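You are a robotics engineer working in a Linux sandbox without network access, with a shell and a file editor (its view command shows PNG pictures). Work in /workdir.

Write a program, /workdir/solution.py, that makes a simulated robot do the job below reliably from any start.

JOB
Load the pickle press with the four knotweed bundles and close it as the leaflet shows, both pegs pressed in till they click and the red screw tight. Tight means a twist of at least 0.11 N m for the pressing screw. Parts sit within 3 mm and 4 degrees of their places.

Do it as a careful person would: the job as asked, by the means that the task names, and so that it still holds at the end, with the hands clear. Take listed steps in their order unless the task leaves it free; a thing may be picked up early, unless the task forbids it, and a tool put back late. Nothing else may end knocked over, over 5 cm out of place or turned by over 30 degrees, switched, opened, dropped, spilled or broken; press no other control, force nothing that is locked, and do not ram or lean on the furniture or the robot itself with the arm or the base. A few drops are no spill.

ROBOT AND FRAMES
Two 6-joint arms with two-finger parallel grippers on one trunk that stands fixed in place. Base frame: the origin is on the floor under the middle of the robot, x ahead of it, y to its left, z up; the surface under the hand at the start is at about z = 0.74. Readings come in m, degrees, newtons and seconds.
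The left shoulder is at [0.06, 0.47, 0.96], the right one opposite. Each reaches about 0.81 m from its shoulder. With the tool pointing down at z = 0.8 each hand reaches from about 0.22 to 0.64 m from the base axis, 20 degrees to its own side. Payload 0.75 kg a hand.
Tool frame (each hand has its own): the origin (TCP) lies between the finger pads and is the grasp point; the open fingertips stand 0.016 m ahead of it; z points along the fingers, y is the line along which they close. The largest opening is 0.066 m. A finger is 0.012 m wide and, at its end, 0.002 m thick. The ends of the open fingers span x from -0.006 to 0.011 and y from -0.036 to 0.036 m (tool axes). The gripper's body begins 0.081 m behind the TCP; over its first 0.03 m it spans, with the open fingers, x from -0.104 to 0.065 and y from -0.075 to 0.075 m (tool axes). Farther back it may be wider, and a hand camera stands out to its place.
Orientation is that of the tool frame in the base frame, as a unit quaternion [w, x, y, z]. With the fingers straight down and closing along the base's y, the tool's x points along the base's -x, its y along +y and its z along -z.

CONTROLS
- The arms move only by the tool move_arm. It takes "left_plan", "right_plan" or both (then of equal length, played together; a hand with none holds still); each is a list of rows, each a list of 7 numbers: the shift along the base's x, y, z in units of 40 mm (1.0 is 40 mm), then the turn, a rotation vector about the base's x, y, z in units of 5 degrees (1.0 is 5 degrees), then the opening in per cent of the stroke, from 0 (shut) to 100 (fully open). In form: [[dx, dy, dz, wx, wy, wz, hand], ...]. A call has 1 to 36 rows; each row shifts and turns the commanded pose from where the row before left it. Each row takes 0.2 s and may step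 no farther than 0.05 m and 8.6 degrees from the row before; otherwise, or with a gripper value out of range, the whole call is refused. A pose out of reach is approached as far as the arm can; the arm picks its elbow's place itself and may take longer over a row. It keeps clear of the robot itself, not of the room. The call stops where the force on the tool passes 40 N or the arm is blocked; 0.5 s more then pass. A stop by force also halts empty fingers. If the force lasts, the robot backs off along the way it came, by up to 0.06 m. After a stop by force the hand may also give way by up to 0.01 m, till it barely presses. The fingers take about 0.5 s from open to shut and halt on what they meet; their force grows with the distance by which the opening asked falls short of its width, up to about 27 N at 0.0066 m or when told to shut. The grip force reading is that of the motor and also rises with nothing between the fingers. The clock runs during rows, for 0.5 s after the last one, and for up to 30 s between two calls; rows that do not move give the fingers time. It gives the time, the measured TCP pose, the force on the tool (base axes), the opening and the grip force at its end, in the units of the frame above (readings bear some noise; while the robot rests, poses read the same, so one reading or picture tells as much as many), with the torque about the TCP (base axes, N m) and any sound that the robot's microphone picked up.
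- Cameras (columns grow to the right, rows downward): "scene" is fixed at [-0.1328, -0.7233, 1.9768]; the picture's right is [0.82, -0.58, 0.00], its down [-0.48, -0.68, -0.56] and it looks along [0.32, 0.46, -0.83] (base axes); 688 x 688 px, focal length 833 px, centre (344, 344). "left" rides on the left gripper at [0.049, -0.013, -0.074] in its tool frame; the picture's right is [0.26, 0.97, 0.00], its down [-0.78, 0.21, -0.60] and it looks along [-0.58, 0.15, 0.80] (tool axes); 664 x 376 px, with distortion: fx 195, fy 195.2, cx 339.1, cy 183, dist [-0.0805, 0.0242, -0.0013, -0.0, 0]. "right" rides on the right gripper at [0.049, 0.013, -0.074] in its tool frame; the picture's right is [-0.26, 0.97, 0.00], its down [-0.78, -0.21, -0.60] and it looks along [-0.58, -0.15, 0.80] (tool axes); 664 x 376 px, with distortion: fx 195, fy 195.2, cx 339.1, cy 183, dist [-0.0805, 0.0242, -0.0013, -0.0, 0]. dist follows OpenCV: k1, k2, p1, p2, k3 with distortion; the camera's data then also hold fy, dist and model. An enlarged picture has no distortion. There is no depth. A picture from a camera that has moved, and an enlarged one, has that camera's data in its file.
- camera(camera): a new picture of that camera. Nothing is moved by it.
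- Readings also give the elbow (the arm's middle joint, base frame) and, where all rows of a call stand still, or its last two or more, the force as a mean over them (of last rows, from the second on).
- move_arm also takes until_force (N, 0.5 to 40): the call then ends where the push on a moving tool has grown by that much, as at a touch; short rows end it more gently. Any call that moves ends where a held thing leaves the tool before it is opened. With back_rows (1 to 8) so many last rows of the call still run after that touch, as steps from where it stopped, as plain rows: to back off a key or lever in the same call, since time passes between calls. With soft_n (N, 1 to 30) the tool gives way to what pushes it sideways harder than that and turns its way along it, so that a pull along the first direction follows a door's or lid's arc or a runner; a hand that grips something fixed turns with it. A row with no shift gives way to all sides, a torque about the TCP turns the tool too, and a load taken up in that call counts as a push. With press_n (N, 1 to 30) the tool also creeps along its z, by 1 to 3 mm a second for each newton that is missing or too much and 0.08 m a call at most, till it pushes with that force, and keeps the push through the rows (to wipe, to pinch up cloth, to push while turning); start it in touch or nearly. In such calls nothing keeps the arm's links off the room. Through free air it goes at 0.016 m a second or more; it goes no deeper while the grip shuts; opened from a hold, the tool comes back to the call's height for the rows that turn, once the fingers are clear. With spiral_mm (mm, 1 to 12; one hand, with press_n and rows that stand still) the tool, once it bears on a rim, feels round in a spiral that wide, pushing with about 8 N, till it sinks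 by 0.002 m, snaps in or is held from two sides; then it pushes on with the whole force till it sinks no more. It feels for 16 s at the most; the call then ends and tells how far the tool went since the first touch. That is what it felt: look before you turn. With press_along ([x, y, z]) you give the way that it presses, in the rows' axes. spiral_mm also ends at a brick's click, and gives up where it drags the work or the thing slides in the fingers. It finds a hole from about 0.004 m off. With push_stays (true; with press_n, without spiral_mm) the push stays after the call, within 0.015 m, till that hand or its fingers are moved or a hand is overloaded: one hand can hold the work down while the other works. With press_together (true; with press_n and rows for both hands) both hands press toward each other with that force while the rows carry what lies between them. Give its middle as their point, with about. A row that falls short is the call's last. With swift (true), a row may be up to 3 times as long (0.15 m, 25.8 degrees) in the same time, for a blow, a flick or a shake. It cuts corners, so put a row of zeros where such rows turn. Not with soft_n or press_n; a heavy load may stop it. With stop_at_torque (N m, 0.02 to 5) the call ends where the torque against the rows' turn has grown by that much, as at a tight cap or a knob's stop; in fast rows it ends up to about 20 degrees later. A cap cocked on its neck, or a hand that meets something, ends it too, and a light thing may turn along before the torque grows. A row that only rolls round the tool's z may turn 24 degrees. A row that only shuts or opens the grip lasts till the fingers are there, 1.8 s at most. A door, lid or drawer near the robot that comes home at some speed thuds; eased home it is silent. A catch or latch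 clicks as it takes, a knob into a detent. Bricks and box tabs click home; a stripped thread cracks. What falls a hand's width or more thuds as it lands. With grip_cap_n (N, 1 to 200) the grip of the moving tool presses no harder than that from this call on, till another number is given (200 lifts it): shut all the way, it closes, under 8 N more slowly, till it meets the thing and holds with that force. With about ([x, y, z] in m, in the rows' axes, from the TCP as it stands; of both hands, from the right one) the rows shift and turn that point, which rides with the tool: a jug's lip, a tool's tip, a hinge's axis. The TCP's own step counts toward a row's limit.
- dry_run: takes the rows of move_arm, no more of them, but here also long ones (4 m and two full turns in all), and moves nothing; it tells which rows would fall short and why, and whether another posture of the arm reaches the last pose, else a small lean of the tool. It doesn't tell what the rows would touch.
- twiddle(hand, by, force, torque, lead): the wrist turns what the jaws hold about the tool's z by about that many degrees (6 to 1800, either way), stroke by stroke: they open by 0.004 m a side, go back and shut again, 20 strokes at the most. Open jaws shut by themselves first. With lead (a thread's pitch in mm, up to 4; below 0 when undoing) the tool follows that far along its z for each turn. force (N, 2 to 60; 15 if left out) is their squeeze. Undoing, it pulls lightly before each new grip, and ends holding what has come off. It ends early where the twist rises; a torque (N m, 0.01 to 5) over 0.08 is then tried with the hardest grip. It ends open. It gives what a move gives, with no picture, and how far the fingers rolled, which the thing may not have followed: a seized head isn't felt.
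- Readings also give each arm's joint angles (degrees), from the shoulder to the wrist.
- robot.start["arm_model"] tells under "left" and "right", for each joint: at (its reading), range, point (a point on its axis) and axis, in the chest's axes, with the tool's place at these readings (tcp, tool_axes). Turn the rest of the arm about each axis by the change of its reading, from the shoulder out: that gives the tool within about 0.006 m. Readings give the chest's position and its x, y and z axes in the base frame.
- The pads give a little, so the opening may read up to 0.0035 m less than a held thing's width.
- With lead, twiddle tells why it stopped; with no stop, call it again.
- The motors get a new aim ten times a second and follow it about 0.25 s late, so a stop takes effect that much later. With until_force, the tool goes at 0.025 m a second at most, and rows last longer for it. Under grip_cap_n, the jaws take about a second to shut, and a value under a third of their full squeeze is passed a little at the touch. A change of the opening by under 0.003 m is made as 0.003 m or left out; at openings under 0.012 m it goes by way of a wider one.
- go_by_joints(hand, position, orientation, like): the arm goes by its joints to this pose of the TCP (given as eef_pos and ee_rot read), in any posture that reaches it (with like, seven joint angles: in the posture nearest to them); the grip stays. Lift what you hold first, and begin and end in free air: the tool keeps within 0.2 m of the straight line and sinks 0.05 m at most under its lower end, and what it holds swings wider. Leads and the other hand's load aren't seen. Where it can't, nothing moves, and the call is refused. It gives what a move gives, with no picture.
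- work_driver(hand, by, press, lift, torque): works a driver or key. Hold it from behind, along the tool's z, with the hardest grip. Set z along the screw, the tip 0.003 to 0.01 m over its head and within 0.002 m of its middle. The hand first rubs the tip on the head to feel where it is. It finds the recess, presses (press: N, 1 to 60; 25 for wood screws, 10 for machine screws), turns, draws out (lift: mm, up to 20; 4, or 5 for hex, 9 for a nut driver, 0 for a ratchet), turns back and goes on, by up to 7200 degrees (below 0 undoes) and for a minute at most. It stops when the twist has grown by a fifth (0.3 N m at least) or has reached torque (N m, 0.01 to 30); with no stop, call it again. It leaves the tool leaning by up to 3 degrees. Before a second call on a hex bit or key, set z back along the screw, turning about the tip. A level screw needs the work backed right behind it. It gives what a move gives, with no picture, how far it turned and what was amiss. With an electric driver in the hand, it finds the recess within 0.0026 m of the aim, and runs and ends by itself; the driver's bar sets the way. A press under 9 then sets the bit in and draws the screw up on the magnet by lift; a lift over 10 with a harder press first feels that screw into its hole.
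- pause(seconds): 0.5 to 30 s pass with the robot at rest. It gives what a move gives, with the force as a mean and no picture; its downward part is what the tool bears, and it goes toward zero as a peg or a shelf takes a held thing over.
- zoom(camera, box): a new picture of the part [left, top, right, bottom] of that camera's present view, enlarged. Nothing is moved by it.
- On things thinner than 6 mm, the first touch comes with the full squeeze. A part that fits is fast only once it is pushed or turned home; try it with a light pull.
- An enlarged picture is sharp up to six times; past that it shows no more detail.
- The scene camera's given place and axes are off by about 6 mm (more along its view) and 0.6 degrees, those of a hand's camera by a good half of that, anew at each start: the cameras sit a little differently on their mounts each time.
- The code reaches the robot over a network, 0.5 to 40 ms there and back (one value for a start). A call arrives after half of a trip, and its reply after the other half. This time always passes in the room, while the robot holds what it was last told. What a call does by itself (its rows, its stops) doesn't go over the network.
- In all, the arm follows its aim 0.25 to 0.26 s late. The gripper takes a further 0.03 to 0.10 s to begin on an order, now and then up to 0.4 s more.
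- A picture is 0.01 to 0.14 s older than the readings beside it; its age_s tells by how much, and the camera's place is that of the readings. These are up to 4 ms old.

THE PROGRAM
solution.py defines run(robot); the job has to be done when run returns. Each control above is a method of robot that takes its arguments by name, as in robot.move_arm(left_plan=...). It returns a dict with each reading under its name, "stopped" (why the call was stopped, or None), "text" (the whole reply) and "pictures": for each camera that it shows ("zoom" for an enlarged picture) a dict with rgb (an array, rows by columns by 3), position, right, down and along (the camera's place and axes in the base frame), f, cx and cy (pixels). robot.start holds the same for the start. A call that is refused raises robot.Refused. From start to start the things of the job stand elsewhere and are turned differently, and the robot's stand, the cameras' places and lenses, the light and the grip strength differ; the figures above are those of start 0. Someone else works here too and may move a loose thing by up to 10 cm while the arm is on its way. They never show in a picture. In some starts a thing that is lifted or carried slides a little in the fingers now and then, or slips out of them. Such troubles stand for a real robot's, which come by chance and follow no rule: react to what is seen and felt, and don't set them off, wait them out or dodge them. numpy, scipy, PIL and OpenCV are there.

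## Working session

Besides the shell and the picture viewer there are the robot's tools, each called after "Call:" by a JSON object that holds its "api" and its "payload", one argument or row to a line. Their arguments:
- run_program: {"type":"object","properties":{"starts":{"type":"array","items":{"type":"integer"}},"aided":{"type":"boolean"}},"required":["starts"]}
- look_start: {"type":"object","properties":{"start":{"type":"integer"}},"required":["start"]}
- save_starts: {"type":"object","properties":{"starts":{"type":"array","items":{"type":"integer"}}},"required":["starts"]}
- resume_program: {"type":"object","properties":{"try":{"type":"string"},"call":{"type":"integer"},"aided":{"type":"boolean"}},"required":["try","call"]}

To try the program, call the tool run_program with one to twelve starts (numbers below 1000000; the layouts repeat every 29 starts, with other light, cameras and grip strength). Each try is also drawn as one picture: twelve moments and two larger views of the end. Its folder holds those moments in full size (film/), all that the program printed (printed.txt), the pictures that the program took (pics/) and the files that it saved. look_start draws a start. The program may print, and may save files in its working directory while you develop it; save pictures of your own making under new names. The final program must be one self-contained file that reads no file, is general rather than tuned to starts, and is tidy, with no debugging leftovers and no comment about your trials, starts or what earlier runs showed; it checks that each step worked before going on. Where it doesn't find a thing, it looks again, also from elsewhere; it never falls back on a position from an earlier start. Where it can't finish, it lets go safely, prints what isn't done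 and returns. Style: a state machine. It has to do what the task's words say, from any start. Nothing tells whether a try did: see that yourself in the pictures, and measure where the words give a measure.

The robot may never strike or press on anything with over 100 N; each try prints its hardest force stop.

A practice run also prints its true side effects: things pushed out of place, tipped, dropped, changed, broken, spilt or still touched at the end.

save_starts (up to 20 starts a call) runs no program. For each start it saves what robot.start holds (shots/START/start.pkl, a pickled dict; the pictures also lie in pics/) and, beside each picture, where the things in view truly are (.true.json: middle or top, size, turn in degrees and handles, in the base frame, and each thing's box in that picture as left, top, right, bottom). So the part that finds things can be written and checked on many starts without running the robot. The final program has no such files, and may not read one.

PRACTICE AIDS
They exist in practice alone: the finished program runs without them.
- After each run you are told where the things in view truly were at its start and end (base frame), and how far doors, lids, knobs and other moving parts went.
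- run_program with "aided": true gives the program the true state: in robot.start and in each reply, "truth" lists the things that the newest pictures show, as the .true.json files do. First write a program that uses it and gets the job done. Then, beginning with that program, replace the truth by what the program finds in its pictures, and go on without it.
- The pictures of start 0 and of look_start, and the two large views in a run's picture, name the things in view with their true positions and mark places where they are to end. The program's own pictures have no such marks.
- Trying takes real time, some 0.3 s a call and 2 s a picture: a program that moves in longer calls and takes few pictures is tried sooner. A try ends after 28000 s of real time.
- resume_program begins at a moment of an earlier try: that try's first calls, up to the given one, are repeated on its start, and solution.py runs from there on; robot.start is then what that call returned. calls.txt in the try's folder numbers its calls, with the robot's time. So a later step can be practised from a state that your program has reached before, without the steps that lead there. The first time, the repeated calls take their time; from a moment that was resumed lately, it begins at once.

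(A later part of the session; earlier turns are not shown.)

```bash
cd /workdir; grep -l "RuntimeWarning" runs/06*/printed.txt; grep -h -B2 -A2 "Warning" runs/06*/printed.txt | cut -c1-200 | head -30; cat dev/hook.py
```

```text
runs/063_start75/printed.txt
/workdir/dev/sol.py:526: RuntimeWarning: invalid value encountered in sqrt
  self.surprise = np.sqrt(self.twist @ stiffness @ self.twist)
[1511] The press is loaded and closed, both pegs have clicked and the screw is tight.
"""development logging: wraps robot and some methods; exec'd in the solution's namespace"""
import os, time, pickle, builtins
np.set_printoptions(precision=2,suppress=True,linewidth=170)
class Dev:
    truth={}; keys=set(); n=0; calls=0; clock=0; log=None; keep=True; t0=time.time()
def say(*a):
    if Dev.log is None: Dev.log=open('dev.txt','w')
    builtins.print('[%d %.0f]'%(Dev.calls,Dev.clock),*a,file=Dev.log,flush=True)
KIND={'pickle press tub':TUB,'drain grid':GRID,'pressing plate':PLATE,'pickle press lid':LID,'knotweed bundle':BUNDLE,'locking peg':PEG,'pressing screw':SCREW,'knotweed bundle board':BUNDLE_BOARD,'pickle press board':PRESS_BOARD,'pickle press leaflet':LEAFLET}
def truth_pose(t):
    sh=KIND[t['name']]; R=spin(UP,t['yaw'])
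    if t['tilt']>45 and sh is not BUNDLE: R=R@spin(X,t['tilt'])
    T=moved(R,np.array(t['centre']))
    if sh is BUNDLE or (sh is PEG and t['tilt']>45): return T
    if sh is PEG: return T@shift(z=8)
    if sh is SCREW: return T@shift(z=15.5)
    return T@shift(z=-t['size'][2]*500)
def versus(shape,at):
    shape=TUB if shape is LIDDED_TUB else shape
    c=[truth_pose(t) for t in Dev.truth.get(shape,[])]
    if not c: return ''
    T=min(c,key=lambda T:norm(T[:3,3]-at[:3,3])); p=at@shift(z=-8) if shape is PEG and T[2,2]>.99 and at[2,2]<.5 else at
    return 'err %s yaw %.1f'%(((p[:3,3]-T[:3,3])*1000).round(1),(yaw_of(at)-yaw_of(T)+90)%180-90)
class Spy:
    def __init__(s,r): s.r=r; s.start=r.start; s.Refused=r.Refused; s.take(r.start)
    def take(s,r):
        Dev.clock=r.get('clock',Dev.clock); new={}
        for t in r.get('truth') or []:
            if t['name'] in KIND: new.setdefault(KIND[t['name']],[]).append(t)
        for k,v in new.items():
            old=[o for o in Dev.truth.get(k,[]) if all(norm(np.subtract(o['centre'],t['centre']))>.015 for t in v)]
            Dev.truth[k]=(v+old)[:{BUNDLE:4,PEG:2}.get(k,1)]
        if r.get('stopped'): say('STOP',r['stopped'])
        if 'out of reach' in r.get('text',''): say('REACH',[l for l in r['text'].split('\n') if 'out of reach' in l][0][-150:])
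        for k in r:
            if k not in Dev.keys and not any(x in k for x in ('times','allow','mean force','stopped in')): Dev.keys.add(k); Dev.calls and say('KEY',k,str(r[k])[:200])
        for l in r.get('text','').split('\n'):
            if any(x in l.lower() for x in ('sound','click','thud','crack','micro','hear')): say('SOUND',l[:200])
        return r
    def __getattr__(s,n):
        def f(**k):
            r=getattr(s.r,n)(**k); Dev.calls+=1; return s.take(r)
        return f
def snap(view,items,tag):
    im=view.rgb[...,::-1].copy()
    im[(view.hidden>0)&((np.add.outer(np.arange(im.shape[0]),np.arange(im.shape[1]))%12)==0)]=(160,60,0)
    for sh,T,col in items:
        P,n,hole=view.outline(sh,T,4)
        for x,y in np.round(view.pixels(P)).astype(int): im[y:y+2,x:x+1]=col
    os.makedirs('v',exist_ok=True); cv2.imwrite('v/%04d_%s.jpg'%(Dev.calls,tag.replace(' ','_')),im,[1,88])
def wrap_method(cls,name,after):
    old=getattr(cls,name)
    def new(self,*a,**k):
        r=old(self,*a,**k); after(self,r,*a,**k); return r
    setattr(cls,name,new)
def _m(self,fit,camera,thing,expected,prior,span,swing,*a,**k):
    Dev.lastfit,Dev.lastexp,Dev.lastprior=fit,expected,prior
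    if fit is None: return say(' measure',camera.name,thing.name,'not in view')
    say(' measure %s %s span %.0f/%.0f match %.2f mk %.2f shown %.2f surp %.1f'%(camera.name,thing.name,span*1000,swing,fit.match,fit.marked,fit.shown,fit.surprise),(fit.twist*np.r_[[1000]*3,[57.3]*3]).round(1),versus(thing.shape,fit.pose))
    if Dev.keep and not thing.known: snap(fit.view,[(thing.shape,expected,(0,200,255)),(thing.shape,fit.pose,(0,0,255))],camera.name+'_'+thing.name)
wrap_method(Eyes,'measure',_m)
def dump(name,v,shape,**k):
    os.makedirs('o',exist_ok=True)
    pickle.dump(dict(png=cv2.imencode('.png',v.rgb)[1],hidden=np.packbits(v.hidden),focal=v.focal,centre=v.centre,camera=v.camera,blockers=v.blockers,shape=[n for n,x in _SH.items() if x is shape][0],exp=Dev.lastexp,prior=Dev.lastprior,truth=Dev.truth.get(TUB if shape is LIDDED_TUB else shape),**k),open('o/%04d_%s.pkl'%(Dev.calls,name.replace(' ','_')),'wb'))
def _cf(s,r,cam,t,at):
    say('examine',t.name,'%.2f'%r[0],at[:3,3].round(3))
    if Dev.lastfit is not None and Dev.lastfit.match>.5: dump('c_%s_%s'%(cam.name,t.name),Dev.lastfit.view,t.shape,found=Dev.lastfit.pose,result=r[0])
wrap_method(Eyes,'examine',_cf)
wrap_method(Eyes,'adopt',lambda s,r,c,t,*a: say('FOUND',c.name,t.name,t.pose[:3,3].round(3),versus(t.shape,t.pose)))
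_cands=Eyes.candidates; Eyes.candidates=lambda s,*a: _cands(*a)
wrap_method(Eyes,'candidates',lambda s,r,*a: say('cands',np.array([x[0] for x in r[:8]]),'t %.0f'%(time.time()-Dev.t0)))
wrap_method(Hand,'calibrate',lambda s,r: say('calib',s.name,r,s.mount[:3,3]*1000))
_SH={n:v for n,v in list(globals().items()) if isinstance(v,Shape)}
def checkpoint(obj,tag):
    class P(pickle.Pickler):
        def persistent_id(s,o):
            if isinstance(o,Spy): return 'robot'
            if isinstance(o,Shape): return [n for n,v in _SH.items() if v is o][0]
    with open('ck_%s_%d.pkl'%(tag,Dev.calls),'wb') as f: P(f).dump((obj,Dev.calls,Dev.truth))
def restore(robot,path):
    class U(pickle.Unpickler):
        def persistent_load(s,p): return robot if p=='robot' else _SH[p]
    obj,Dev.calls,Dev.truth=U(open(path,'rb')).load(); obj[0].eyes.__dict__.setdefault('let_downs',[]); return obj
def rel(tub,t):
    T=inverse(tub.pose)@t.pose
    return '%s yaw %.1f tilt %.1f'%((T[:3,3]*1000).round(1),(yaw_of(T)+90)%180-90,angle_between(T[:3,2],UP))
def _tw(a,b): return (twist_to(a,b)*np.r_[[1000]*3,[57.3]*3]).round(1)
wrap_method(Arm,'grip',lambda s,r,o: say('grip',s.side,'%.1f -> %.1f'%(o*1000,r*1000),s.reply[s.side+'_grasp_force']))
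wrap_method(Worker,'line',lambda s,r,h,t: say('line',h.name,h.pose[:3,3].round(4)*1000,'lag',(h.arm.lag()*1000).round(1),'F',h.arm.force,'w %.1f'%(h.arm.width*1000)))
wrap_method(Worker,'settle',lambda s,r,h,*a,**k: say('settle',h.name,'lag',(h.arm.lag()*1000).round(1),'trim',h.arm.trim.round(1)))
wrap_method(Worker,'travel',lambda s,r,h,t: say('travel',h.name,t[:3,3].round(3),'q',h.arm.posture.round(),'bias',_tw(np.eye(4),h.local)))
wrap_method(Worker,'take',lambda s,r,p,t,*a: say('TOOK',t.name,p.hand.name,'yaw lean roll',p.grasp.yaw,p.grasp.lean,p.grasp.roll,'cost %.1f'%p.cost))
wrap_method(Worker,'see_load',lambda s,r,c,h: say('inhand',c.name,r,_tw(inverse(h.grasp.tool),h.load.local)))
def photo(w,name,at,r=.12,tag='photo'):
    cam=w.scene if name=='scene' else [h for h in w.hands if h.name==name][0]
    b=cam.box_around(at+block(1000*r,1000*r,500*r))
    if b is not None: snap(cam.view(b),[],tag)
def all_things():
    return [Thing(n,s) for n,s in [('leaflet',LEAFLET),('bboard',BUNDLE_BOARD),('pboard',PRESS_BOARD),('tub',TUB),('lid',LID),('grid',GRID),('plate',PLATE),('screw',SCREW)]+[('bundle%d'%i,BUNDLE) for i in range(4)]+[('peg%d'%i,PEG) for i in range(2)]]

_absorb=Map.absorb
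def _ab(s,fit,*a): Dev.absorbed=fit; _absorb(s,fit,*a)
Map.absorb=_ab
def _pp(self,r,h,t,p):
    f=Dev.absorbed
    if not r: return say(' pinpoint',h.name,'failed')
    say(' pinpoint %s match %.2f surp %.1f'%(h.name,f.match,f.surprise),(f.twist*np.r_[[1000]*3,[57.3]*3]).round(1))
    if Dev.keep: snap(f.view,[(t.shape,f.pose,(0,0,255))],h.name+'_pin')
wrap_method(Eyes,'pinpoint',_pp)

def _obs(self,r,cam,t,**k):
    if Dev.lastfit is None: return
    f=Dev.absorbed if r else Dev.lastfit
    if f is not Dev.lastfit: say('  refit %s match %.2f surp %.1f'%(t.name,f.match,f.surprise),(f.twist*np.r_[[1000]*3,[57.3]*3]).round(1),versus(t.shape,f.pose))
    if not r: say('  UNSEEN',cam.name,t.name)
    if Dev.keep: snap(f.view,[(t.shape,Dev.lastexp,(0,200,255)),(t.shape,f.pose,(0,0,255))],cam.name+'_'+t.name+('' if r else '_BAD'))
    if not r or f is not Dev.lastfit or f.match<t.shape.fair-.05:
        dump(cam.name+'_'+t.name,f.view,t.shape,tool=t.carrier.pose if isinstance(t.carrier,Hand) else None)
wrap_method(Eyes,'observe',_obs)
def true_rel(job,t):
    """truth of the nearest such thing in the true tub's frame"""
    if not Dev.truth.get(TUB) or not Dev.truth.get(t.shape): return ''
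    tub=truth_pose(Dev.truth[TUB][0]); tub=tub if tub[:3,0]@job.tub.pose[:3,0]>0 else tub@spin(UP,180)
    me=job.in_tub(t); c=min(Dev.truth[t.shape],key=lambda x:norm((inverse(tub)@truth_pose(x))[:3,3]-me[:3,3])); T=inverse(tub)@truth_pose(c)
    return 'TRUE %s yaw %.0f tilt %s'%((T[:3,3]*1000).round(1),(yaw_of(T)+90)%180-90,c['tilt'])
wrap_method(PressJob,'sight',lambda s,r,h,*a: say('SIGHT',h.load.name,rel(s.tub,h.load),true_rel(s,h.load)))
wrap_method(PressJob,'post_watcher',lambda s,r,h,t: say('WATCHER',r and r.name))
wrap_method(PressJob,'efforts',lambda s,r,sites: say('EFFORTS',r[0].round(1),r.min().round(1),sites[r.argmin()][:2,3].round(3),yaw_of(sites[r.argmin()]).round(),'now',sites[0][:2,3].round(3),yaw_of(sites[0]).round(),len(r)))
wrap_method(PressJob,'stand_in_hole',lambda s,r,t,*a: say('STANDS',r,t.name,rel(s.tub,t),true_rel(s,t)))
wrap_method(PressJob,'push_till_click',lambda s,r,*a: say('CLICK',r))
wrap_method(Arm,'push',lambda s,r,at,f: say('push',f[-1].round(),'F',s.force,'off',((s.tool[:3,3]-at[:3,3])*1000).round(1),'z %.1f'%(s.tool[2,3]*1000)))
wrap_method(Arm,'twist',lambda s,r,*a: say('TWIST',r,s.posture.round(),'M',s.moment,'F',s.force))
wrap_method(Arm,'feel',lambda s,r,*a: say('FEEL',s.trouble))
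wrap_method(Worker,'lower',lambda s,r,*a,**k: say('lowered %.1f'%r))
wrap_method(PressJob,'lay',lambda s,r,h,w,g: say('LAID',(g[:3,3]*1000).round(1),'grasp',(h.grasp.tool[:3,3]*1000).round(1)))
wrap_method(Planner,'direct',lambda s,r,*a: say('direct %.1f'%r.cost))
wrap_method(Planner,'relay',lambda s,r,*a: say('relay %.1f'%r.cost))
wrap_method(PressJob,'sits',lambda s,r,t,*a: say('REVIEW',r,t.name,rel(s.tub,t),true_rel(s,t)))
def all_true(job):
    if not Dev.truth.get(TUB) or not job.tub.known: return ''
    tub=truth_pose(Dev.truth[TUB][0]); tub=tub if tub[:3,0]@job.tub.pose[:3,0]>0 else tub@spin(UP,180); out=[]
    for sh,n in ((GRID,'G'),(BUNDLE,'B'),(PLATE,'P'),(LID,'L'),(PEG,'p'),(SCREW,'S')):
        for c in Dev.truth.get(sh,[]):
            T=inverse(tub)@truth_pose(c); p=T[:3,3]*1000
            if abs(p[0])<110 and abs(p[1])<55: out.append('%s(%.1f %.1f %.0f y%.0f t%s)'%(n,*p,(yaw_of(T)+90)%180-90,c['tilt']))
    return ' '.join(out)
wrap_method(PressJob,'sits',lambda s,r,t,*a: say('ALL',all_true(s)))
import builtins,traceback
def print(*a): say('PRINT',*a); builtins.print('[%d]'%Dev.calls,*a) if Dev.loud or a[0].startswith(('Not done','The press')) else None
Dev.loud=False; Dev.lastfit=None
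def _logged(job,state,f):
    def g():
        say('STATE',state.name,'t %.0f cpu %.0f'%(time.time()-Dev.t0,time.process_time()))
        hs=job.handlers; job.handlers=None; checkpoint((job,state),state.name); job.handlers=hs
        if state is Dev.until: raise SystemExit
        return f()
    return g
Dev.until=None; PressJob.PATIENCE=7
def dev_run(robot,until=None,ck=None):
    robot=Spy(robot); Dev.until=until; first=State.SURVEY
    job=PressJob(robot) if ck is None else None
    if ck: job,first=restore(robot,ck); job.handlers={k:getattr(job,v) for k,v in _HANDLERS.items()}
    job.handlers={k:_logged(job,k,f) for k,f in job.handlers.items()}
    if ck: job.handlers[State.SURVEY]=lambda: first
    try: job.run()
    except SystemExit: pass
    except Exception: say('CRASH',traceback.format_exc()); builtins.print(traceback.format_exc()[-600:])
    say('FINAL',all_true(job))
    say('END t %.0f cpu %.0f'%(time.time()-Dev.t0,time.process_time()))
_HANDLERS=dict(zip(State,'survey place_tub fit_grid fit_bundle fit_plate fit_lid fit_peg fit_screw tighten clear'.split()))
wrap_method(Eyes,'rummage',lambda s,r,c,t,*a: say('RUMMAGE',t.name,t.known and (t.pose[:3,3].round(3),angle_between(t.pose[:3,:3]@t.shape.rest[2,:3],UP).round(),versus(t.shape,t.pose))))
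wrap_method(Planner,'handiest',lambda s,r,*a: say('handiest %.1f'%r.cost,r.hand.name,r.grasp.yaw,r.grasp.lean,r.grasp.roll,r.grasp.askew,r.grasp.width))
wrap_method(PressJob,'move_aside',lambda s,r,t,site: say('ASIDE',t.name,t.pose[:2,3].round(3),'site',site[:2,3].round(3)))
wrap_method(PressJob,'place_tub',lambda s,r: say('SITE',s.tub.pose[:2,3].round(3),yaw_of(s.tub.pose).round()))
```

```bash
cd /workdir; cat src/g_planner.py
```

```text
# ---------------------------------------------------------------- grasps and ways

DOWN = spin(Y, 180)


class Grasp:
    """A way to hold a shape: the tool's pose in the shape's frame, the width held and the opening to come with.

    The fingers pinch at spot (mm), back mm from their tips. They start out pointing down on the resting shape
    and closing along y; yaw turns them, roll tips them sideways and lean swings them about their closing line.
    snap is the roll that is added as the shape turns its faces to the closing fingers, askew the yaw that is undone.
    freed is the opening with which to let go, if less than that to come with.
    cost tells how ill the grasp suits fitting the thing into the press.
    """

    def __init__(self, spot, back, width, opening, yaw=0, lean=0, roll=0, snap=0, freed=np.inf, askew=0, cost=0.0,
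                 rest=np.eye(4)):
        def tool(turned_by, rolled_by):
            return (pose(rest[:3, :3].T) @ shift(*spot) @ spin(UP, turned_by) @ DOWN @ spin(X, rolled_by)
                    @ spin(Y, lean) @ shift(-2.6, 0, back - 16))

        self.tool = tool(yaw + askew, roll)
        self.snap = self.tool @ inverse(tool(yaw, roll + snap))
        self.width, self.opening, self.freed = width * MM, opening * MM, min(freed, opening) * MM
        self.askew, self.cost = abs(askew), cost
        self.yaw, self.lean, self.roll = yaw, lean, roll

    def narrowed(self):
        """This grasp for tight places: less wide open and less deep."""
        other = copy(self)
        other.tool, other.opening = backed(self.tool, 1.5), min(self.opening, self.width + 4.5 * MM)
        other.freed = min(self.freed, other.opening)
        return other


def flat_grasps(spot, back, width, opening, yaws):
    return [Grasp(spot, back, width, opening, yaw, lean) for yaw in yaws for lean in range(-45, 46, 9)]


def knob_grasps(height, width):
    """On a round knob. With the fingers closing lengthwise the camera sees both ends of the tub."""
    return [Grasp((0, 0, height), 6, width, width + 18, yaw, lean, cost=1.5 * np.cos(np.radians(yaw)) ** 2)
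            for yaw in range(0, 360, 30) for lean in range(-45, 46, 9)]


def bundle_grasps(back, play, surcharge=0):
    """Across the middle, tipped sideways onto the flats; or upright, in the middle or off it."""
    grasps = []
    for yaw in (90, -90):
        for lean in range(-48, 49, 8):
            cost = surcharge + (lean / 14) ** 2
            grasps += [Grasp((0, 0, 0), back, 27.3, 27.3 + play, yaw, lean, 23 * side, 6 * side, 31.5, cost=cost + 1)
                       for side in (-1, 1)]
            grasps += [Grasp((0, y, 0), max(back + 1, 3), 29, 29 + 1.5 * play, yaw, lean, freed=34,
                             cost=cost + abs(y) / 30) for y in (-30, 0, 30)]
    return grasps


def lying_grasps(spot, back, width, opening, yaw, leans=range(-48, 49, 8), rolls=(0,), askews=(0,), fitting=False):
    """On a lying peg or screw, both ways round. One for fitting leans over the head and has the camera on the stem."""
    return [Grasp(spot, back, width, opening, yaw + flip, lean * way, roll, askew=askew, rest=PEG.rest,
                  cost=((lean - 38) / 20) ** 2 if fitting and way == 1 and lean >= 16 else np.inf)
            for flip, way in ((0, 1), (180, -1)) for lean in leans for roll in rolls for askew in askews]


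def far_grasps(spots, back, width, opening, yaws, askews=(0,), rolls=(0,)):
    """For things that are out of the other grasps' reach: leaning far over, and maybe not square to the thing."""
    return [Grasp(spot, back, width, opening, yaw, lean, roll, askew=askew)
            for spot in spots for yaw in yaws for askew in askews for roll in rolls for lean in FAR_LEANS]


def fingertip_grasps(shape, leans, rest):
    """The shut fingertips on top of a shape."""
    top = (shape.points @ rest[2, :3]).max() / MM
    return [Grasp((0, 0, top), 0, 0, 0, yaw, lean, rest=rest) for yaw in range(0, 360, 30) for lean in leans]


FAR_LEANS, ASKEWS = range(-54, 55, 9), range(-45, 46, 15)
GRASPS = {
    TUB: [grasp for y in (-52, 52) for grasp in flat_grasps((0, y, 58), 12, 4, 26, (0, 180))],
    GRID: flat_grasps((0, 0, 19), 8, 12, 32, (90, -90)),
    PLATE: knob_grasps(14.5, 28),
    LID: knob_grasps(19.5, 38),
    LIDDED_TUB: knob_grasps(80, 38),
    BUNDLE: bundle_grasps(4, 8),
    PEG: (lying_grasps((0, -1.5, 0), 4, 20, 33, -90, rolls=(-18, 0, 18), fitting=True)
          + lying_grasps((0, 7.9, 0), 4, 30.8, 43, 0)
          + lying_grasps((0, 16, 0), 3.5, 8.9, 19, -90, range(-48, 1, 8))),
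    SCREW: (lying_grasps((0, -0.6, 0), 5, 56, 66, -90, fitting=True)
            + lying_grasps((0, 15.3, 0), 5, 48.6, 62, 0)
            + lying_grasps((0, 24, 0), 5, 14.4, 27, -90, range(-48, 17, 8))
            + lying_grasps((21.5, -0.6, 0), 5, 15.8, 29, 0, range(0, 49, 8))
            + lying_grasps((-21.5, -0.6, 0), 5, 15.8, 29, 180, range(0, 49, 8))),
}
BAY_GRASPS = bundle_grasps(0, 4.5) + bundle_grasps(0, 2.5, 3)
RESCUE_GRASPS = {
    TUB: [grasp for x in (-82, 82) for y in (-32, 32) for grasp in flat_grasps((x, y, 58), 12, 4, 26, (90, -90))],
    GRID: flat_grasps((0, 0, 19), 8, 40, 56, (0, 180)),
    PLATE: far_grasps([(0, 0, 14.5)], 6, 28, 46, range(0, 360, 30)),
    LID: far_grasps([(0, 0, 19.5)], 6, 38, 56, range(0, 360, 30)),
    BUNDLE: (far_grasps([(0, y, 0) for y in (-28, 0, 28)], 5, 29, 62, (90, -90), (-40, -20, 0, 20, 40))
             + far_grasps([(0, y, 0) for y in (-28, 0, 28)], 3, 27.3, 37, (90, -90), rolls=(-33, 33))),
    PEG: (lying_grasps((0, 0, 0), 4, 20, 40, -90, FAR_LEANS, askews=ASKEWS)
          + lying_grasps((0, 7.9, 0), 4, 30.8, 48, 0, FAR_LEANS, askews=ASKEWS[1:-1])),
    SCREW: (lying_grasps((0, 26, 0), 5, 14.4, 34, -90, FAR_LEANS[:7], askews=ASKEWS)
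            + lying_grasps((0, -0.6, 0), 5, 56, 66, -90, FAR_LEANS, askews=(-10, 0, 10))
            + lying_grasps((21.5, -0.6, 0), 5, 15.8, 36, 0, FAR_LEANS[6:], askews=ASKEWS[1:-1])
            + lying_grasps((-21.5, -0.6, 0), 5, 15.8, 36, 180, FAR_LEANS[6:], askews=ASKEWS[1:-1])),
}
HAND_POINTS = np.vstack([lattice(piece, 22 * MM) for piece in HAND_BODY])
BODY_MARGIN = 5 * MM


@lru_cache(maxsize=64)
def finger_points(opening):
    pieces = [piece.reshape(2, 2, 2, 3).swapaxes(0, 2) for piece in fingers(opening, (0, 24))]
    coarse = [piece.reshape(2, 2, 2, 3) for piece in fingers(opening, (24, 56))] + finger_roots(opening)
    return np.vstack([lattice(piece, 6 * MM) for piece in pieces] + [lattice(piece, 12 * MM) for piece in coarse])


def stalk_distance(at, points):
    """Distance from points to a bundle."""
    x, y, z = abs(apply(inverse(at), points)).T
    return np.max([np.maximum(0.866 * x + 0.5 * z, z) - 13.7 * MM, np.hypot(x, z) - 15 * MM, y - 45 * MM], axis=0)


class Room:
    """What the hands have to keep clear of: the table and some shapes at their poses."""

    def __init__(self, obstacles):
        self.obstacles = obstacles

    def distance(self, points):
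        """The least distance of each set of points (the last but one axis) from anything."""
        nearest = points[..., 2] - TABLE
        for shape, at in self.obstacles:
            close = norm(points - at[:3, 3]) < shape.radius + 0.04
            if close.any():
                found = (stalk_distance(at, points[close]) if shape is BUNDLE
                         else box_distance(at, shape.boxes, points[close]))
                nearest[close] = np.minimum(nearest[close], found)
        return nearest.min(-1)

    def leeway(self, points):
        """The least distance of each set of points from anything but the boards' decks, as seen from above."""
        corner, cell = np.array([-0.2, -1.0]), 2 * MM
        plan = np.ones((1000, 700), np.uint8)
        for shape, at in self.obstacles:
            for piece in shape.blocks[shape in BOARDS:]:
                cv2.fillConvexPoly(plan, cv2.convexHull(np.int32((apply(at, piece)[:, :2] - corner) / cell)), 0)
        x, y = np.moveaxis(np.int32((points[..., :2] - corner) / cell), -1, 0)
        return cell * cv2.distanceTransform(plan, cv2.DIST_L2, 5)[y, x].min(-1)

    def clearance(self, tools, opening, load=np.zeros((0, 3))):
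        """The least gap at each of some tool poses; load holds the points of a held thing in the tool frame."""
        points = np.vstack([finger_points(opening), load])
        gaps = np.minimum(self.distance(apply(tools, points)), self.distance(apply(tools, HAND_POINTS)) - BODY_MARGIN)
        for shape, at in self.obstacles:
            close = (gaps < 15 * MM) & (norm(tools[:, :3, 3] - at[:3, 3]) < shape.radius + 0.08)
            if shape in (TUB, GRID) and close.any():
                brims = (apply(at, shape.brims) - tools[close, None, :3, 3]) @ tools[close, :3, :3]
                found = finger_distance(brims, opening)
                if shape is TUB:
                    bulk = hand_shape(opening).boxes[:len(HAND_BODY) + 2]
                    found = np.minimum(found, box_distance(np.eye(4), bulk, brims) - 0.7 * BODY_MARGIN)
                gaps[close] = np.minimum(gaps[close], found.min(1))
        return gaps


def strain(hand, tools, lift=30, stretch=0):
    """How awkward some tool poses and the ways to them are for an arm; infinite where it cannot do them.

    stretch is how many degrees nearer than usual the joints may come to their stops.
    """
    postures = hand.arm.postures(hand.as_read(np.stack([tools, backed(tools, 45), raised(tools, lift)])))
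    slack = hand.arm.slack(postures).min(0)
    swing = np.nan_to_num(np.ptp(postures, axis=0).max(-1), nan=99)
    bend = np.nan_to_num(postures[..., 2].min(0))
    cost = (3 * np.exp(-np.maximum(slack, -stretch) / 8) + 8 * np.exp(-bend / 18)
            + (angle_between(tools[..., :3, 2], -UP) / 45) ** 2)
    return np.where((slack > -stretch) & (swing < 45), cost, np.inf)


def crowding(gaps):
    return np.where(gaps > -1.5 * MM, 2 * np.exp(-np.maximum(gaps, -2 * MM) / (2.5 * MM)), np.inf)


def pick_cost(room, tool, grasp):
    return crowding(room.clearance(np.array([backed(tool, mm) for mm in (0, 10, 25)]), grasp.opening).min())


def place_cost(room, tool, grasp):
    held = room.clearance(np.array([raised(tool, mm) for mm in (0, 15, 35)]), grasp.width)
    freed = room.clearance(np.array([backed(tool, mm) for mm in (0, 12, 30)]), grasp.freed)
    return 2.5 * crowding(min(held.min(), freed.min()))


class Goals:
    """Poses at one of which a thing is to be put, coming down from lift (mm) above, with a surcharge for each.

    tipping is the surcharge for fingers that close along the vertical instead of the level.
    """

    def __init__(self, poses, lift=32, surcharges=0, tipping=0):
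        self.poses, self.lift, self.surcharges, self.tipping = poses, lift, surcharges, tipping


class Plan:
    """One hand takes a thing with a grasp and puts it at one of some goals, given by its index."""

    def __init__(self, hand, grasp, choice, cost):
        self.hand, self.grasp, self.choice, self.cost = hand, grasp, choice, cost


def cheapest(bounds, extra, limit=400):
    """The index with the least sum of a cheap bound and a dear extra cost, and that sum."""
    best, least = None, np.inf
    for flat in np.argsort(bounds, axis=None)[:limit]:
        index = np.unravel_index(flat, bounds.shape)
        if not bounds[index] < least - 0.1:
            break
        cost = bounds[index] + extra(*index)
        if cost < least:
            best, least = index, cost
    return best, least


class Planner:
    """Weighs the ways to move a shape about a room. Tables of costs have a row per hand and a column per grasp."""

    def __init__(self, room, hands, grasps, stretch=0):
        self.room, self.hands, self.grasps, self.stretch = room, hands, grasps, stretch
        self.tools = np.array([grasp.tool for grasp in grasps])
        self.misfits = np.array([grasp.cost for grasp in grasps])

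    def strains(self, poses, lift=30):
        return np.array([strain(hand, poses[..., None, :, :] @ self.tools, lift, self.stretch) for hand in self.hands])

    def pick_cost(self, at, g):
        return pick_cost(self.room, at @ self.tools[g], self.grasps[g])

    def place_cost(self, at, g):
        return place_cost(self.room, at @ self.tools[g], self.grasps[g])

    def takes(self, thing):
        """The costs of taking a thing from where it lies; grasps like those that missed it cost more."""
        costs = self.strains(thing.pose)
        for g in np.flatnonzero(np.isfinite(costs).any(0)):
            costs[:, g] += self.pick_cost(thing.pose, g)
        for hand, missed in thing.misses:
            apart = np.array([gap(missed, thing.pose @ tool) for tool in self.tools]) / [20 * MM, 25]
            costs[self.hands.index(hand)] += 3 * np.exp(-norm(apart) ** 2) + 0.5 * (apart[:, 0] < 2)
        return costs

    def handiest(self, thing):
        """The plan that just gets at a thing most easily."""
        costs = self.takes(thing) + [grasp.askew / 12 + min(grasp.cost, 3) / 2 for grasp in self.grasps]
        h, g = np.unravel_index(costs.argmin(), costs.shape)
        return Plan(self.hands[h], self.grasps[g], None, costs[h, g])

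    def puts(self, goals):
        """The least costs of putting it at one of the goals, and which goal that is."""
        tipped = abs(goals.poses[:, 2, :3] @ self.tools[:, :3, 1].T)
        bounds = (self.strains(goals.poses, goals.lift) + self.misfits + np.reshape(goals.surcharges, (-1, 1))
                  + goals.tipping * np.maximum(tipped - 0.15, 0))
        costs = np.full((len(self.hands), len(self.grasps)), np.inf)
        choices = np.zeros(costs.shape, int)
        crowded = lru_cache(maxsize=None)(lambda goal, g: self.place_cost(goals.poses[goal], g))
        for h, g in np.ndindex(costs.shape):
            index, costs[h, g] = cheapest(bounds[h, :, g], lambda goal: crowded(goal, g))
            choices[h, g] = index[0] if index else 0
        return costs, choices

    def direct(self, takes, puts):
        costs = takes + puts[0]
        h, g = np.unravel_index(costs.argmin(), costs.shape)
        return Plan(self.hands[h], self.grasps[g], puts[1][h, g], costs[h, g])

    def relay(self, takes, puts, stages, stranded):
        """The plan to set the shape down at a stage from which it goes on best, or else at the least stranded cost."""
        strains, legs = self.strains(stages), {}
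        bounds = (strains + takes[:, None]).min((0, 2)) + np.minimum((strains + puts[0][:, None]).min((0, 2)), stranded)

        def excess(s):
            legs[s], first = cheapest(strains[:, s] + takes, lambda _, g: self.place_cost(stages[s], g), 12)
            second = cheapest(strains[:, s] + puts[0], lambda _, g: self.pick_cost(stages[s], g), 12)[1]
            return first + min(second, stranded[s]) - bounds[s]

        index, cost = cheapest(bounds, excess, 60)
        if index is None:
            return Plan(None, None, None, np.inf)
        h, g = legs[index[0]]
        return Plan(self.hands[h], self.grasps[g], index[0], cost)


def free_way(room, hand, target):
    """Postures that lead a hand to a target pose clear of everything, as low as that allows."""
    arm, load = hand.arm, hand.load_points()
    start, goal = arm.goal, arm.postures(hand.as_read(target))
    if arm.slack(goal) < -5:
        raise Setback(f"the {arm.side} arm cannot reach there")
    ends = arm.poses(np.array([start, goal]))
    opening = max(arm.width, arm.opening)
    gaps = room.clearance(np.array([hand.true(end) for end in ends]), opening, load)
    inward = unit((arm.shoulder - ends[:, :3, 3]) * [1, 1, 0])
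    detours = product((0, 0.06, -0.06), (0, 0.025, 0.05, 0.09, 0.15), (0, 0.06, 0.14, -0.05))
    narrow = []
    for side, lift, pull in [(0, None, 0), *detours]:
        corners = [start, goal]
        if side and narrow:
            break
        if lift is not None:
            rise = ends[:, 2, 3].max() + lift - ends[:, 2, 3]
            corners[1:1] = arm.postures(moved(ends, rise[:, None] * UP + pull * inward + side * np.cross(UP, inward)))
            if arm.slack(np.array(corners[1:3])).min() < -5:
                continue
        path = np.vstack([np.linspace(a, b, int((abs(b - a) * [3, 3, 2, 1, 1, 0.7]).max() / 7) + 2)
                          for a, b in zip(corners, corners[1:])])
        tools = arm.poses(path)
        needed = (gaps - 2 * MM + 0.25 * norm(tools[:, None, :3, 3] - ends[:, :3, 3])).min(1)
        needed = np.minimum(needed, 30 * MM if hand.load else 20 * MM)
        found = room.clearance(np.array([hand.true(tool) for tool in tools]), opening, load)
        if (found >= needed).all():
            return corners[1:]
        if (found >= np.minimum(needed, np.clip(gaps.min() - 2 * MM, 4 * MM, 10 * MM))).all():
            narrow.append((np.maximum(needed - found, 0).sum(), corners[1:]))
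    if not narrow:
        raise Setback(f"the {arm.side} hand has no free way")
    return min(narrow, key=lambda way: way[0])[1]
```

```bash
cd /workdir; cat src/h_skills.py
```

```text
# ---------------------------------------------------------------- handling things

ELBOW_ROOM = 18 * MM
TABLE_FRONT = -170 * MM


class Worker:
    """Finds, takes, carries and sets down the things on the table."""

    def __init__(self, robot, things):
        self.robot, self.things = robot, things
        self.hands = [Hand(robot, side) for side in ("left", "right")]
        self.scene = Camera(robot, "scene", camera_pose(robot.start["pictures"]["scene"]))
        self.eyes = Eyes([self.scene, *self.hands], things)
        self.map = self.eyes.map
        self.parked, self.blocked_spots = set(), []
        self.fumbles, self.chance = 0, np.random.default_rng(0)

    def other(self, hand):
        return self.hands[1 - self.hands.index(hand)]

    def whims(self, count):
        """Random costs that grow with every failure, so that a step is not tried in the same way over and over."""
        return self.chance.uniform(0, 0.15 * self.fumbles, count)

    def station(self):
        """The frame on the table midway between the boards, with its y towards the bundle board."""
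        left, right = (next(thing.pose[:3, 3] for thing in self.things if thing.shape is shape) for shape in BOARDS)
        return pose(align(Y, (left - right) * [1, 1, 0]), np.r_[(left + right)[:2] / 2, TABLE])

    def room(self, *ignored):
        """The room for planning with both arms folded away, and without some things."""
        obstacles = [(ROBOT_BODY, np.eye(4))]
        if all(thing.known for thing in self.things if thing.shape in BOARDS):
            obstacles.append((NEXT_TABLE, self.station()))
        for thing in self.things:
            if not isinstance(thing.root, Hand) and thing not in ignored and thing.root not in ignored:
                at = thing.pose if thing.known else thing.last_seen if thing.local is None else None
                obstacles += [] if at is None else [(thing.shape, at)]
        return Room(obstacles)

    def room_for(self, hand):
        """All that is in a hand's way just now."""
        other = self.other(hand)
        return Room(self.room().obstacles + other.obstacles(other.pose) + other.burden(other.pose))

    def clearances(self, hand, tools, room=None):
        """The least gap that a hand and its load would have at some tool poses; minus infinity out of reach."""
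        gaps = np.full(len(tools), -np.inf)
        within = hand.arm.slack(hand.arm.postures(hand.as_read(tools))) > -3
        opening = max(hand.arm.width, hand.arm.opening)
        gaps[within] = (room or self.room_for(hand)).clearance(tools[within], opening, hand.load_points())
        return gaps

    # -- moving

    def check(self, hand, got_through=True):
        """Make sure after a move that it was not stopped and that the load is still there."""
        load = hand.load
        if load and hand.arm.width < max(0.9 * hand.grasp.width - 6 * MM, 0.5 * MM):
            self.map.forget(load)
            hand.load, load.last_seen[2, 3] = None, TABLE + load.shape.rest[2, 3]
            raise Setback(f"the {load.name} slipped out of the fingers")
        if not got_through:
            raise Setback(f"the {hand.name} arm was held back: {hand.arm.trouble}")

    def line(self, hand, target):
        self.check(hand, hand.arm.line(hand.as_read(target)))

    def settle(self, hand, start, target, **limits):
        self.check(hand, hand.arm.settle(hand.as_read(start), hand.as_read(target), **limits))

    def retreat(self, hand):
        """Draw a hand out from among things, upwards or backwards."""
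        back, options = -hand.pose[:3, 2], []
        for way in (UP, unit(UP + back), back):
            tools = np.array([moved(hand.pose, mm * MM * way) for mm in range(0, 121, 10)])
            gaps = np.minimum(self.clearances(hand, tools), 14 * MM)
            end = gaps.argmax()
            options.append((gaps[end] + 3 * np.minimum(gaps[:end + 1], MM).sum() - 3 * MM * (end + 1), end, tools[end]))
        _, end, target = max(options, key=lambda option: option[0])
        if end:
            self.line(hand, target)

    def travel(self, hand, target):
        self.parked.discard(hand)
        hand.arm.trim = np.zeros(6)
        try:
            corners = free_way(self.room_for(hand), hand, target)
        except Setback:
            self.retreat(hand)
            corners = free_way(self.room_for(hand), hand, target)
        self.check(hand, hand.arm.follow(corners + corners[-1:] * 2))

    def park(self, hand):
        """Fold an arm back, off the table and out of the scene camera's way."""
        if hand not in self.parked:
            inward = -np.sign(hand.arm.shoulder[1])
            rest = moved(spin(UP, 80 * inward) @ DOWN, hand.arm.shoulder + [0.03, 0.23 * inward, 0.04])
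            self.travel(hand, hand.true(rest))
            self.parked.add(hand)

    # -- looking

    def look(self, hand, thing):
        """See a loose thing from where a hand is. If it is no longer in its place, look round for it."""
        if self.eyes.observe(hand, thing):
            return
        middle = thing.pose[:2, 3]
        self.eyes.let_downs.append((thing.shape, middle))
        self.map.forget(thing)
        self.eyes.search(hand, [thing], np.array([middle - 0.13, middle + 0.13]))
        raise Setback(f"the {thing.name} is not where it was")

    def face(self, hand, thing, near, toll=2.0):
        """Go to a free pose about a working pose from which a hand sees a thing well; toll weighs its distance."""
        across = unit(near[:3, 1] * [1, 1, 0])
        offsets = np.array([up * UP + side * across + ahead * np.cross(UP, across) for up in (0, 0.03, 0.07, 0.12)
                            for side in np.linspace(-0.1, 0.1, 5) for ahead in np.linspace(-0.12, 0.12, 7)])
        tools = np.array([moved(near, offset) for offset in offsets])
        free = self.clearances(hand, tools) > 6 * MM
        if not free.any():
            raise Setback(f"the {hand.name} hand has nowhere to look from")
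        merits = self.eyes.shares(hand, tools[free], thing, thing.pose) - toll * norm(offsets[free])
        self.travel(hand, tools[free][merits.argmax()])

    def posts(self, hand, point, room, slopes=(30, 42, 54)):
        """Free poses from which an empty hand's camera bears on a point, and how awkward each is."""
        bearing = np.degrees(np.arctan2(*(point - hand.arm.shoulder)[1::-1]))
        options = [(abs(swing) / 300 + abs(slope - 42) / 100 + distance / 500,
                    moved(spin(UP, bearing + swing) @ spin(Y, slope - 75) @ DOWN, point)
                    @ spin(Y, -15) @ shift(z=-distance - 74) @ spin(Y, 15) @ shift(-49, 0, 74))
                   for swing in range(-60, 61, 20) for slope in slopes for distance in (150, 190, 240)]
        costs, tools = (np.array(part) for part in zip(*options))
        hand.arm.opening = Arm.OPEN
        free = self.clearances(hand, tools, room) > 35 * MM
        return tools[free], costs[free]

    def overlook(self, sights):
        """Bring an empty hand to where it looks down best on some (thing, pose) pairs. Returns that hand."""
        options = []
        for hand in self.hands:
            if not hand.load:
                tools, costs = self.posts(hand, np.r_[sights[0][1][:2, 3], TABLE + 0.04], self.room(), (42, 54, 66, 78))
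                shares = np.mean([self.eyes.shares(hand, tools, thing, at) for thing, at in sights], axis=0)
                costs += self.whims(len(costs)) - 2 * tools[:, 2, 3] - 2.5 * shares + 0.2 * (hand in self.parked)
                options += [(cost, hand, tool) for cost, tool in zip(costs, tools)]
        if not options:
            raise Setback(f"no hand can look at the {sights[0][0].name}")
        _, hand, tool = min(options, key=lambda option: option[0])
        self.park(self.other(hand))
        self.travel(hand, tool)
        return hand

    def inspect(self, thing, contents=()):
        """Take a fresh look at a loose thing, from where its contents show too. Returns the hand that looked."""
        hand = self.overlook([(part, part.pose) for part in (thing, *contents)])
        self.map.loosen(thing, spread((3, 3, 1), 3))
        self.look(hand, thing)
        return hand

    def lookouts(self):
        """The hands and free tool poses from which to look down on the table."""
        found = []
        for hand in self.hands:
            if not hand.load:
                shoulder, hand.arm.opening = hand.arm.shoulder, Arm.OPEN
                tools = np.array([
                    moved(spin(UP, bearing), shoulder) @ shift(reach, 0, rise) @ spin(UP, swing) @ spin(Y, -tilt) @ DOWN
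                    for bearing in -np.sign(shoulder[1]) * np.arange(-20, 61, 16) for reach in (250, 330, 410, 490)
                    for rise in (-30, 30) for swing in (-70, -35, 0, 35, 70) for tilt in (0, 20)])
                found.append((hand, tools[self.clearances(hand, tools, self.room()) > 40 * MM]))
        return found

    def likelihoods(self, thing, spots):
        """How likely a missing thing is to lie at each of some spots."""
        if thing.last_seen is not None:
            return 0.03 + np.exp(-(norm(spots[:, :2] - thing.last_seen[:2, 3]) / 0.12) ** 2)
        return np.where((spots[:, 1] > 0) == (thing.shape in (BUNDLE, BUNDLE_BOARD, GRID)), 1, 0.25)

    def find(self):
        """Look for all things whose places are not known: with the scene camera, on and in others, then all round."""
        def missing():
            return [thing for thing in self.things if thing.local is None]

        if not missing():
            return
        for hand in self.hands:
            if not hand.load:
                self.park(hand)
        leniency = min(0.1 + 0.02 * self.fumbles, 0.25)
        self.eyes.search(self.scene, missing(), WORK_AREA, leniency)
        for thing in missing():
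            room, at = self.room(thing), thing.last_seen
            if at is not None and (self.fumbles > 1 or room.leeway(apply(at, thing.shape.skin)) < 5 * MM):
                self.eyes.rummage(self.overlook([(thing, at)]), thing, room, leniency - 0.04)
        if not missing():
            return
        spots = np.array([(x, y, TABLE + 0.015) for x in np.arange(0.26, 0.85, 0.04) for y in np.arange(-0.62, 0.67, 0.04)])
        views = [(hand, tool, chances) for hand, tools in self.lookouts()
                 for tool, chances in zip(tools, self.eyes.chances(hand, tools, spots))]
        reaches = np.min([norm(spots[:, :2] - hand.arm.shoulder[:2]) for hand in self.hands], axis=0)
        unsearched = self.chance.uniform(1 / (1 + self.fumbles), 1, len(spots)) * np.clip((0.8 - reaches) / 0.15, 0.1, 1)
        for _ in range(min(8, len(views))):
            weights = unsearched * sum(self.likelihoods(thing, spots) for thing in missing())
            hand, tool, chances = views.pop(np.argmax([view[2] @ weights for view in views]))
            self.park(self.other(hand))
            self.travel(hand, tool)
            shown = spots[chances > 0, :2]
            if self.eyes.search(hand, missing(), np.array([shown.min(0) - 0.04, shown.max(0) + 0.04]), leniency):
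                return
            unsearched *= 1 - 0.9 * chances
        raise Setback("not found: " + ", ".join(thing.name for thing in missing()))

    # -- taking and letting go

    def take(self, plan, thing, lift=25):
        """Pick a thing up as planned, by some mm, and see how it lies in the fingers."""
        hand, grasp = plan.hand, plan.grasp

        def tool(back):
            return backed(thing.pose @ grasp.tool, back)

        self.park(self.other(hand))
        self.retreat(hand)
        hand.arm.grip(grasp.opening)
        thing.misses.append((hand, thing.pose @ grasp.tool))
        self.face(hand, thing, tool(70), 1.5)
        self.look(hand, thing)
        self.travel(hand, tool(45))
        self.settle(hand, tool(45), tool(28), within=2 * MM, tries=2)
        self.look(hand, thing)
        self.settle(hand, tool(32), tool(18), within=MM, tries=4)
        for back in (8, 0):
            self.line(hand, tool(back))
            if norm(hand.arm.lag()) > 4 * MM:
                self.line(hand, tool(45))
                self.map.loosen(thing, spread((4, 4, 1), (1, 1, 6)))
                raise Setback(f"the fingers met something on the way to the {thing.name}")
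        self.eyes.observe(hand, thing)
        seen = inverse(hand.pose) @ thing.pose
        width = hand.arm.grip(0)
        if not -4.5 < (width - grasp.width) / MM < 4 + 0.35 * grasp.askew or width < 0.5 * MM:
            hand.arm.grip(max(grasp.opening, width + 5 * MM))
            self.line(hand, tool(45))
            self.map.loosen(thing, spread((8, 8, 1), (2, 2, 10)))
            raise Setback(f"the fingers did not close on the {thing.name} as they should")
        thing.misses.clear()
        planned = inverse(grasp.tool)
        hand.grasp, self.fumbles = copy(grasp), 0
        self.hold(hand, thing, nudged(planned, twist_to(planned, seen) * [1, 0, 1, 0, 1, 0]) @ grasp.snap)
        self.map.loosen(thing, spread(0.1 * grasp.askew, (0, 0, 0.3 * grasp.askew)))
        self.line(hand, raised(hand.pose, lift))
        self.see_load(hand, hand)

    def hold(self, hand, thing, local):
        """Note that the fingers have closed on a thing, about at a pose in the tool frame."""
        play = 1.2 + 0.04 / thing.shape.radius
        self.map.enter(thing, hand.pose @ local, spread((1, 0.5, 1), play, hand.pose), beside=hand, carrier=hand)
        hand.load = thing

    def see_load(self, camera, hand):
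        """Measure how a hand's load lies in its fingers. Tells whether the camera could make it out."""
        self.map.loosen(hand.load, spread((0.35, 0.1, 0.35), (0.2, 0.4, 0.2), hand.pose))
        return self.eyes.observe(camera, hand.load)

    def lower(self, hand, target, heights, give=3.0):
        """Go down through some heights (mm) over a tool pose till the hand trails by give (mm). Tells its height."""
        for height, most in np.broadcast(heights, give):
            self.line(hand, raised(target, height))
            if -hand.arm.lag()[2] > most * MM:
                break
        return (hand.pose[2, 3] - target[2, 3]) / MM

    def release(self, hand):
        """Open the fingers. The load stays on the map as a loose thing."""
        self.map.enter(hand.load, hand.load.pose, spread(0, 0), beside=hand.load)
        hand.load = None
        hand.arm.grip(max(hand.grasp.freed, hand.arm.width + 4 * MM))

    def let_go(self, hand):
        tool = hand.pose
        self.release(hand)
        self.line(hand, backed(tool, 45))

    def stages(self, thing, xs=range(-130, 121, 42), ys=range(-480, 481, 48), step=30, ignored=()):
        """Poses in which a thing would lie flat on the table or a board, free of all but some ignored things."""
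        shape, station, found = thing.shape, self.station(), []
        foot = apply(shape.rest, grown(shape.skin, 10 * MM))
        foot = foot[foot[:, 2] < 20 * MM]
        for x, y, yaw in product(xs, ys, range(0, shape.period, step)):
            at = shift(x, y) @ spin(UP, yaw)
            heights = self.eyes.support(apply(station @ at, foot))
            if (np.ptp(heights) == 0 and apply(at, foot)[:, 0].min() > TABLE_FRONT
                    and all(norm((station @ at)[:2, 3] - spot) > 0.025 for spot in self.blocked_spots)):
                found.append(moved(station @ at @ shape.rest, UP * (heights[0] - TABLE)))
        found = np.reshape(found, (-1, 4, 4))
        leeway = self.room(thing, *ignored).leeway(apply(found, shape.skin))
        found = found[leeway >= min(ELBOW_ROOM, leeway.max(initial=0) - 4 * MM)]
        return np.vstack([found, found @ spin(UP, 180)]) if shape.period == 180 else found

    def set_down(self, hand, goal):
        """Lay the load down at a free place."""
        thing = hand.load

        def tool(height):
            return raised(goal @ inverse(thing.local), height)

        self.park(self.other(hand))
        self.travel(hand, tool(32))
        self.see_load(hand, hand)
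        self.settle(hand, tool(32), tool(18), within=2 * MM, tries=2)
        self.see_load(hand, hand)
        if self.lower(hand, tool(0), (8, 4, 0, -3, -6, -9, -12), (5, 5, 3, 3, 3, 3, 3)) > 5 + len(self.blocked_spots):
            self.blocked_spots.append(goal[:2, 3])
            self.line(hand, tool(32))
            raise Setback(f"the {thing.name} met something on the way down")
        self.map.loosen(thing, spread((0, 0, 2), 0))
        self.map.touch(thing, goal[2, 3])
        self.line(hand, hand.pose)
        self.let_go(hand)
        thing.local = pose(goal[:3, :3], np.r_[thing.pose[:2, 3], goal[2, 3]])
        self.map.loosen(thing, spread((3, 3, 0.5), (1, 1, 4)))

    def onward(self, hand, goals):
        """The plan for putting a load, as it now lies in the fingers, at one of some goals."""
        hand.grasp.tool = inverse(hand.load.local)
        planner = Planner(self.room(), [hand], [hand.grasp])
        planner.misfits[:] = 0
        return planner.direct(0, planner.puts(goals))

    def put_aside(self, hand):
        """Set a load down near the middle of the table: flat if that can be done, or else from an upright hand."""
        load, stages = hand.load, self.stages(hand.load)
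        upright = pose((DOWN @ load.local)[:3, :3])
        rise = -apply(upright, load.shape.points)[:, 2].min() - load.shape.rest[2, 3]
        anyhow = [moved(spin(UP, yaw_of(stage)) @ upright, stage[:3, 3] + rise * UP) for stage in stages]
        for places in (stages, np.reshape(anyhow, (-1, 4, 4))):
            plan = self.onward(hand, Goals(places, surcharges=8 * norm(places[:, :2, 3] - self.station()[:2, 3])))
            if np.isfinite(plan.cost):
                return self.set_down(hand, places[plan.choice])
        raise Setback(f"there is no place to put the {load.name} down")

    def put_down_here(self, hand):
        """Lower a load onto whatever is under it."""
        with suppress(Setback):
            self.lower(hand, hand.pose, range(-6, -200, -6), 5)
        if hand.load:
            self.let_go(hand)

    def first_leg(self, thing, goals, toll):
        """How best to take a loose thing towards one of some goals, and where to set it down on the way, if at all.

        Setting it down has to save more than the toll.
        """
        hopeless = len(thing.misses) >= 4 and self.fumbles % 2
        for grasps in () if hopeless else (GRASPS[thing.shape], [grasp.narrowed() for grasp in GRASPS[thing.shape]]):
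            planner = Planner(self.room(thing), self.hands, grasps)
            takes, puts = planner.takes(thing), planner.puts(goals)
            plan = planner.direct(takes, puts)
            if plan.cost >= 6.5 and np.isfinite(takes).any() and np.isfinite(puts[0]).any():
                stages = self.stages(thing)
                relay = planner.relay(takes, puts, stages, 30 + 50 * norm(stages[:, :2, 3] - goals.poses[0, :2, 3]))
                if relay.cost + toll < plan.cost:
                    return relay, stages[relay.choice]
            if np.isfinite(plan.cost):
                return plan, None
        if hopeless or self.fumbles % 2 and np.isinf(takes).all():
            self.rescue(thing)
        else:
            self.inspect(thing)
        raise Setback(f"no hand could bring the {thing.name} to its place")

    def rescue(self, thing):
        """Move a thing that none of its proper grasps can get at to a free place, or else draw it nearer."""
        grasps = RESCUE_GRASPS.get(thing.shape, GRASPS[thing.shape])
        plan = Planner(self.room(thing), self.hands, grasps, stretch=4.5).handiest(thing)
        light = thing.shape not in (TUB, LIDDED_TUB)
        if np.isfinite(plan.cost) and not (light and self.fumbles % 6 == 5):
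            self.take(plan, thing)
            self.put_aside(plan.hand)
        elif light:
            hand, tips = self.touch(thing, thing, fingertip_grasps(thing.shape, range(-63, 64, 9), thing.shape.rest))
            pull = 0.045 * unit((hand.arm.shoulder - tips[:3, 3]) * [1, 1, 0])
            self.map.forget(thing)
            thing.last_seen = moved(thing.last_seen, 0.7 * pull)
            self.line(hand, moved(raised(tips, -6), pull))
            self.line(hand, raised(hand.pose, 50))

    def touch(self, thing, landmark, grasps):
        """Set a hand's shut fingertips on a thing, going by a landmark. Returns the hand and its pose at the touch."""
        plan = Planner(self.room(thing), self.hands, grasps).handiest(thing)
        if np.isinf(plan.cost):
            raise Setback(f"no hand can get at the {thing.name}")
        hand = plan.hand

        def tips(height):
            return raised(thing.pose @ plan.grasp.tool, height)

        self.park(self.other(hand))
        self.face(hand, landmark, tips(50))
        self.look(hand, landmark)
        hand.arm.grip(2 * MM)
        self.travel(hand, tips(26))
        self.look(hand, landmark)
        self.settle(hand, tips(24), tips(10))
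        self.lower(hand, tips(0), (2, -1, -4))
        return hand, tips(0)

    def fetch(self, thing, goals):
        """Get a thing into a hand that can put it at one of some goals, by way of the table if need be."""
        for hand in self.hands:
            if hand.load is thing and self.fumbles < 3:
                self.see_load(hand, hand)
                plan = self.onward(hand, goals)
                if plan.cost < 12:
                    return plan
            if hand.load:
                self.put_aside(hand)
        for toll in (1, 4, 10):
            plan, stage = self.first_leg(thing, goals, toll)
            self.take(plan, thing)
            if stage is not None:
                self.set_down(plan.hand, stage)
                continue
            revised = self.onward(plan.hand, goals)
            if np.isfinite(revised.cost):
                return revised
            distance, angle = gap(plan.grasp.tool, revised.grasp.tool)
            if toll > 1 and distance < 4 * MM and angle < 9:
                return plan
            self.put_aside(plan.hand)
        raise Setback(f"the {thing.name} does not come to lie handily")
```

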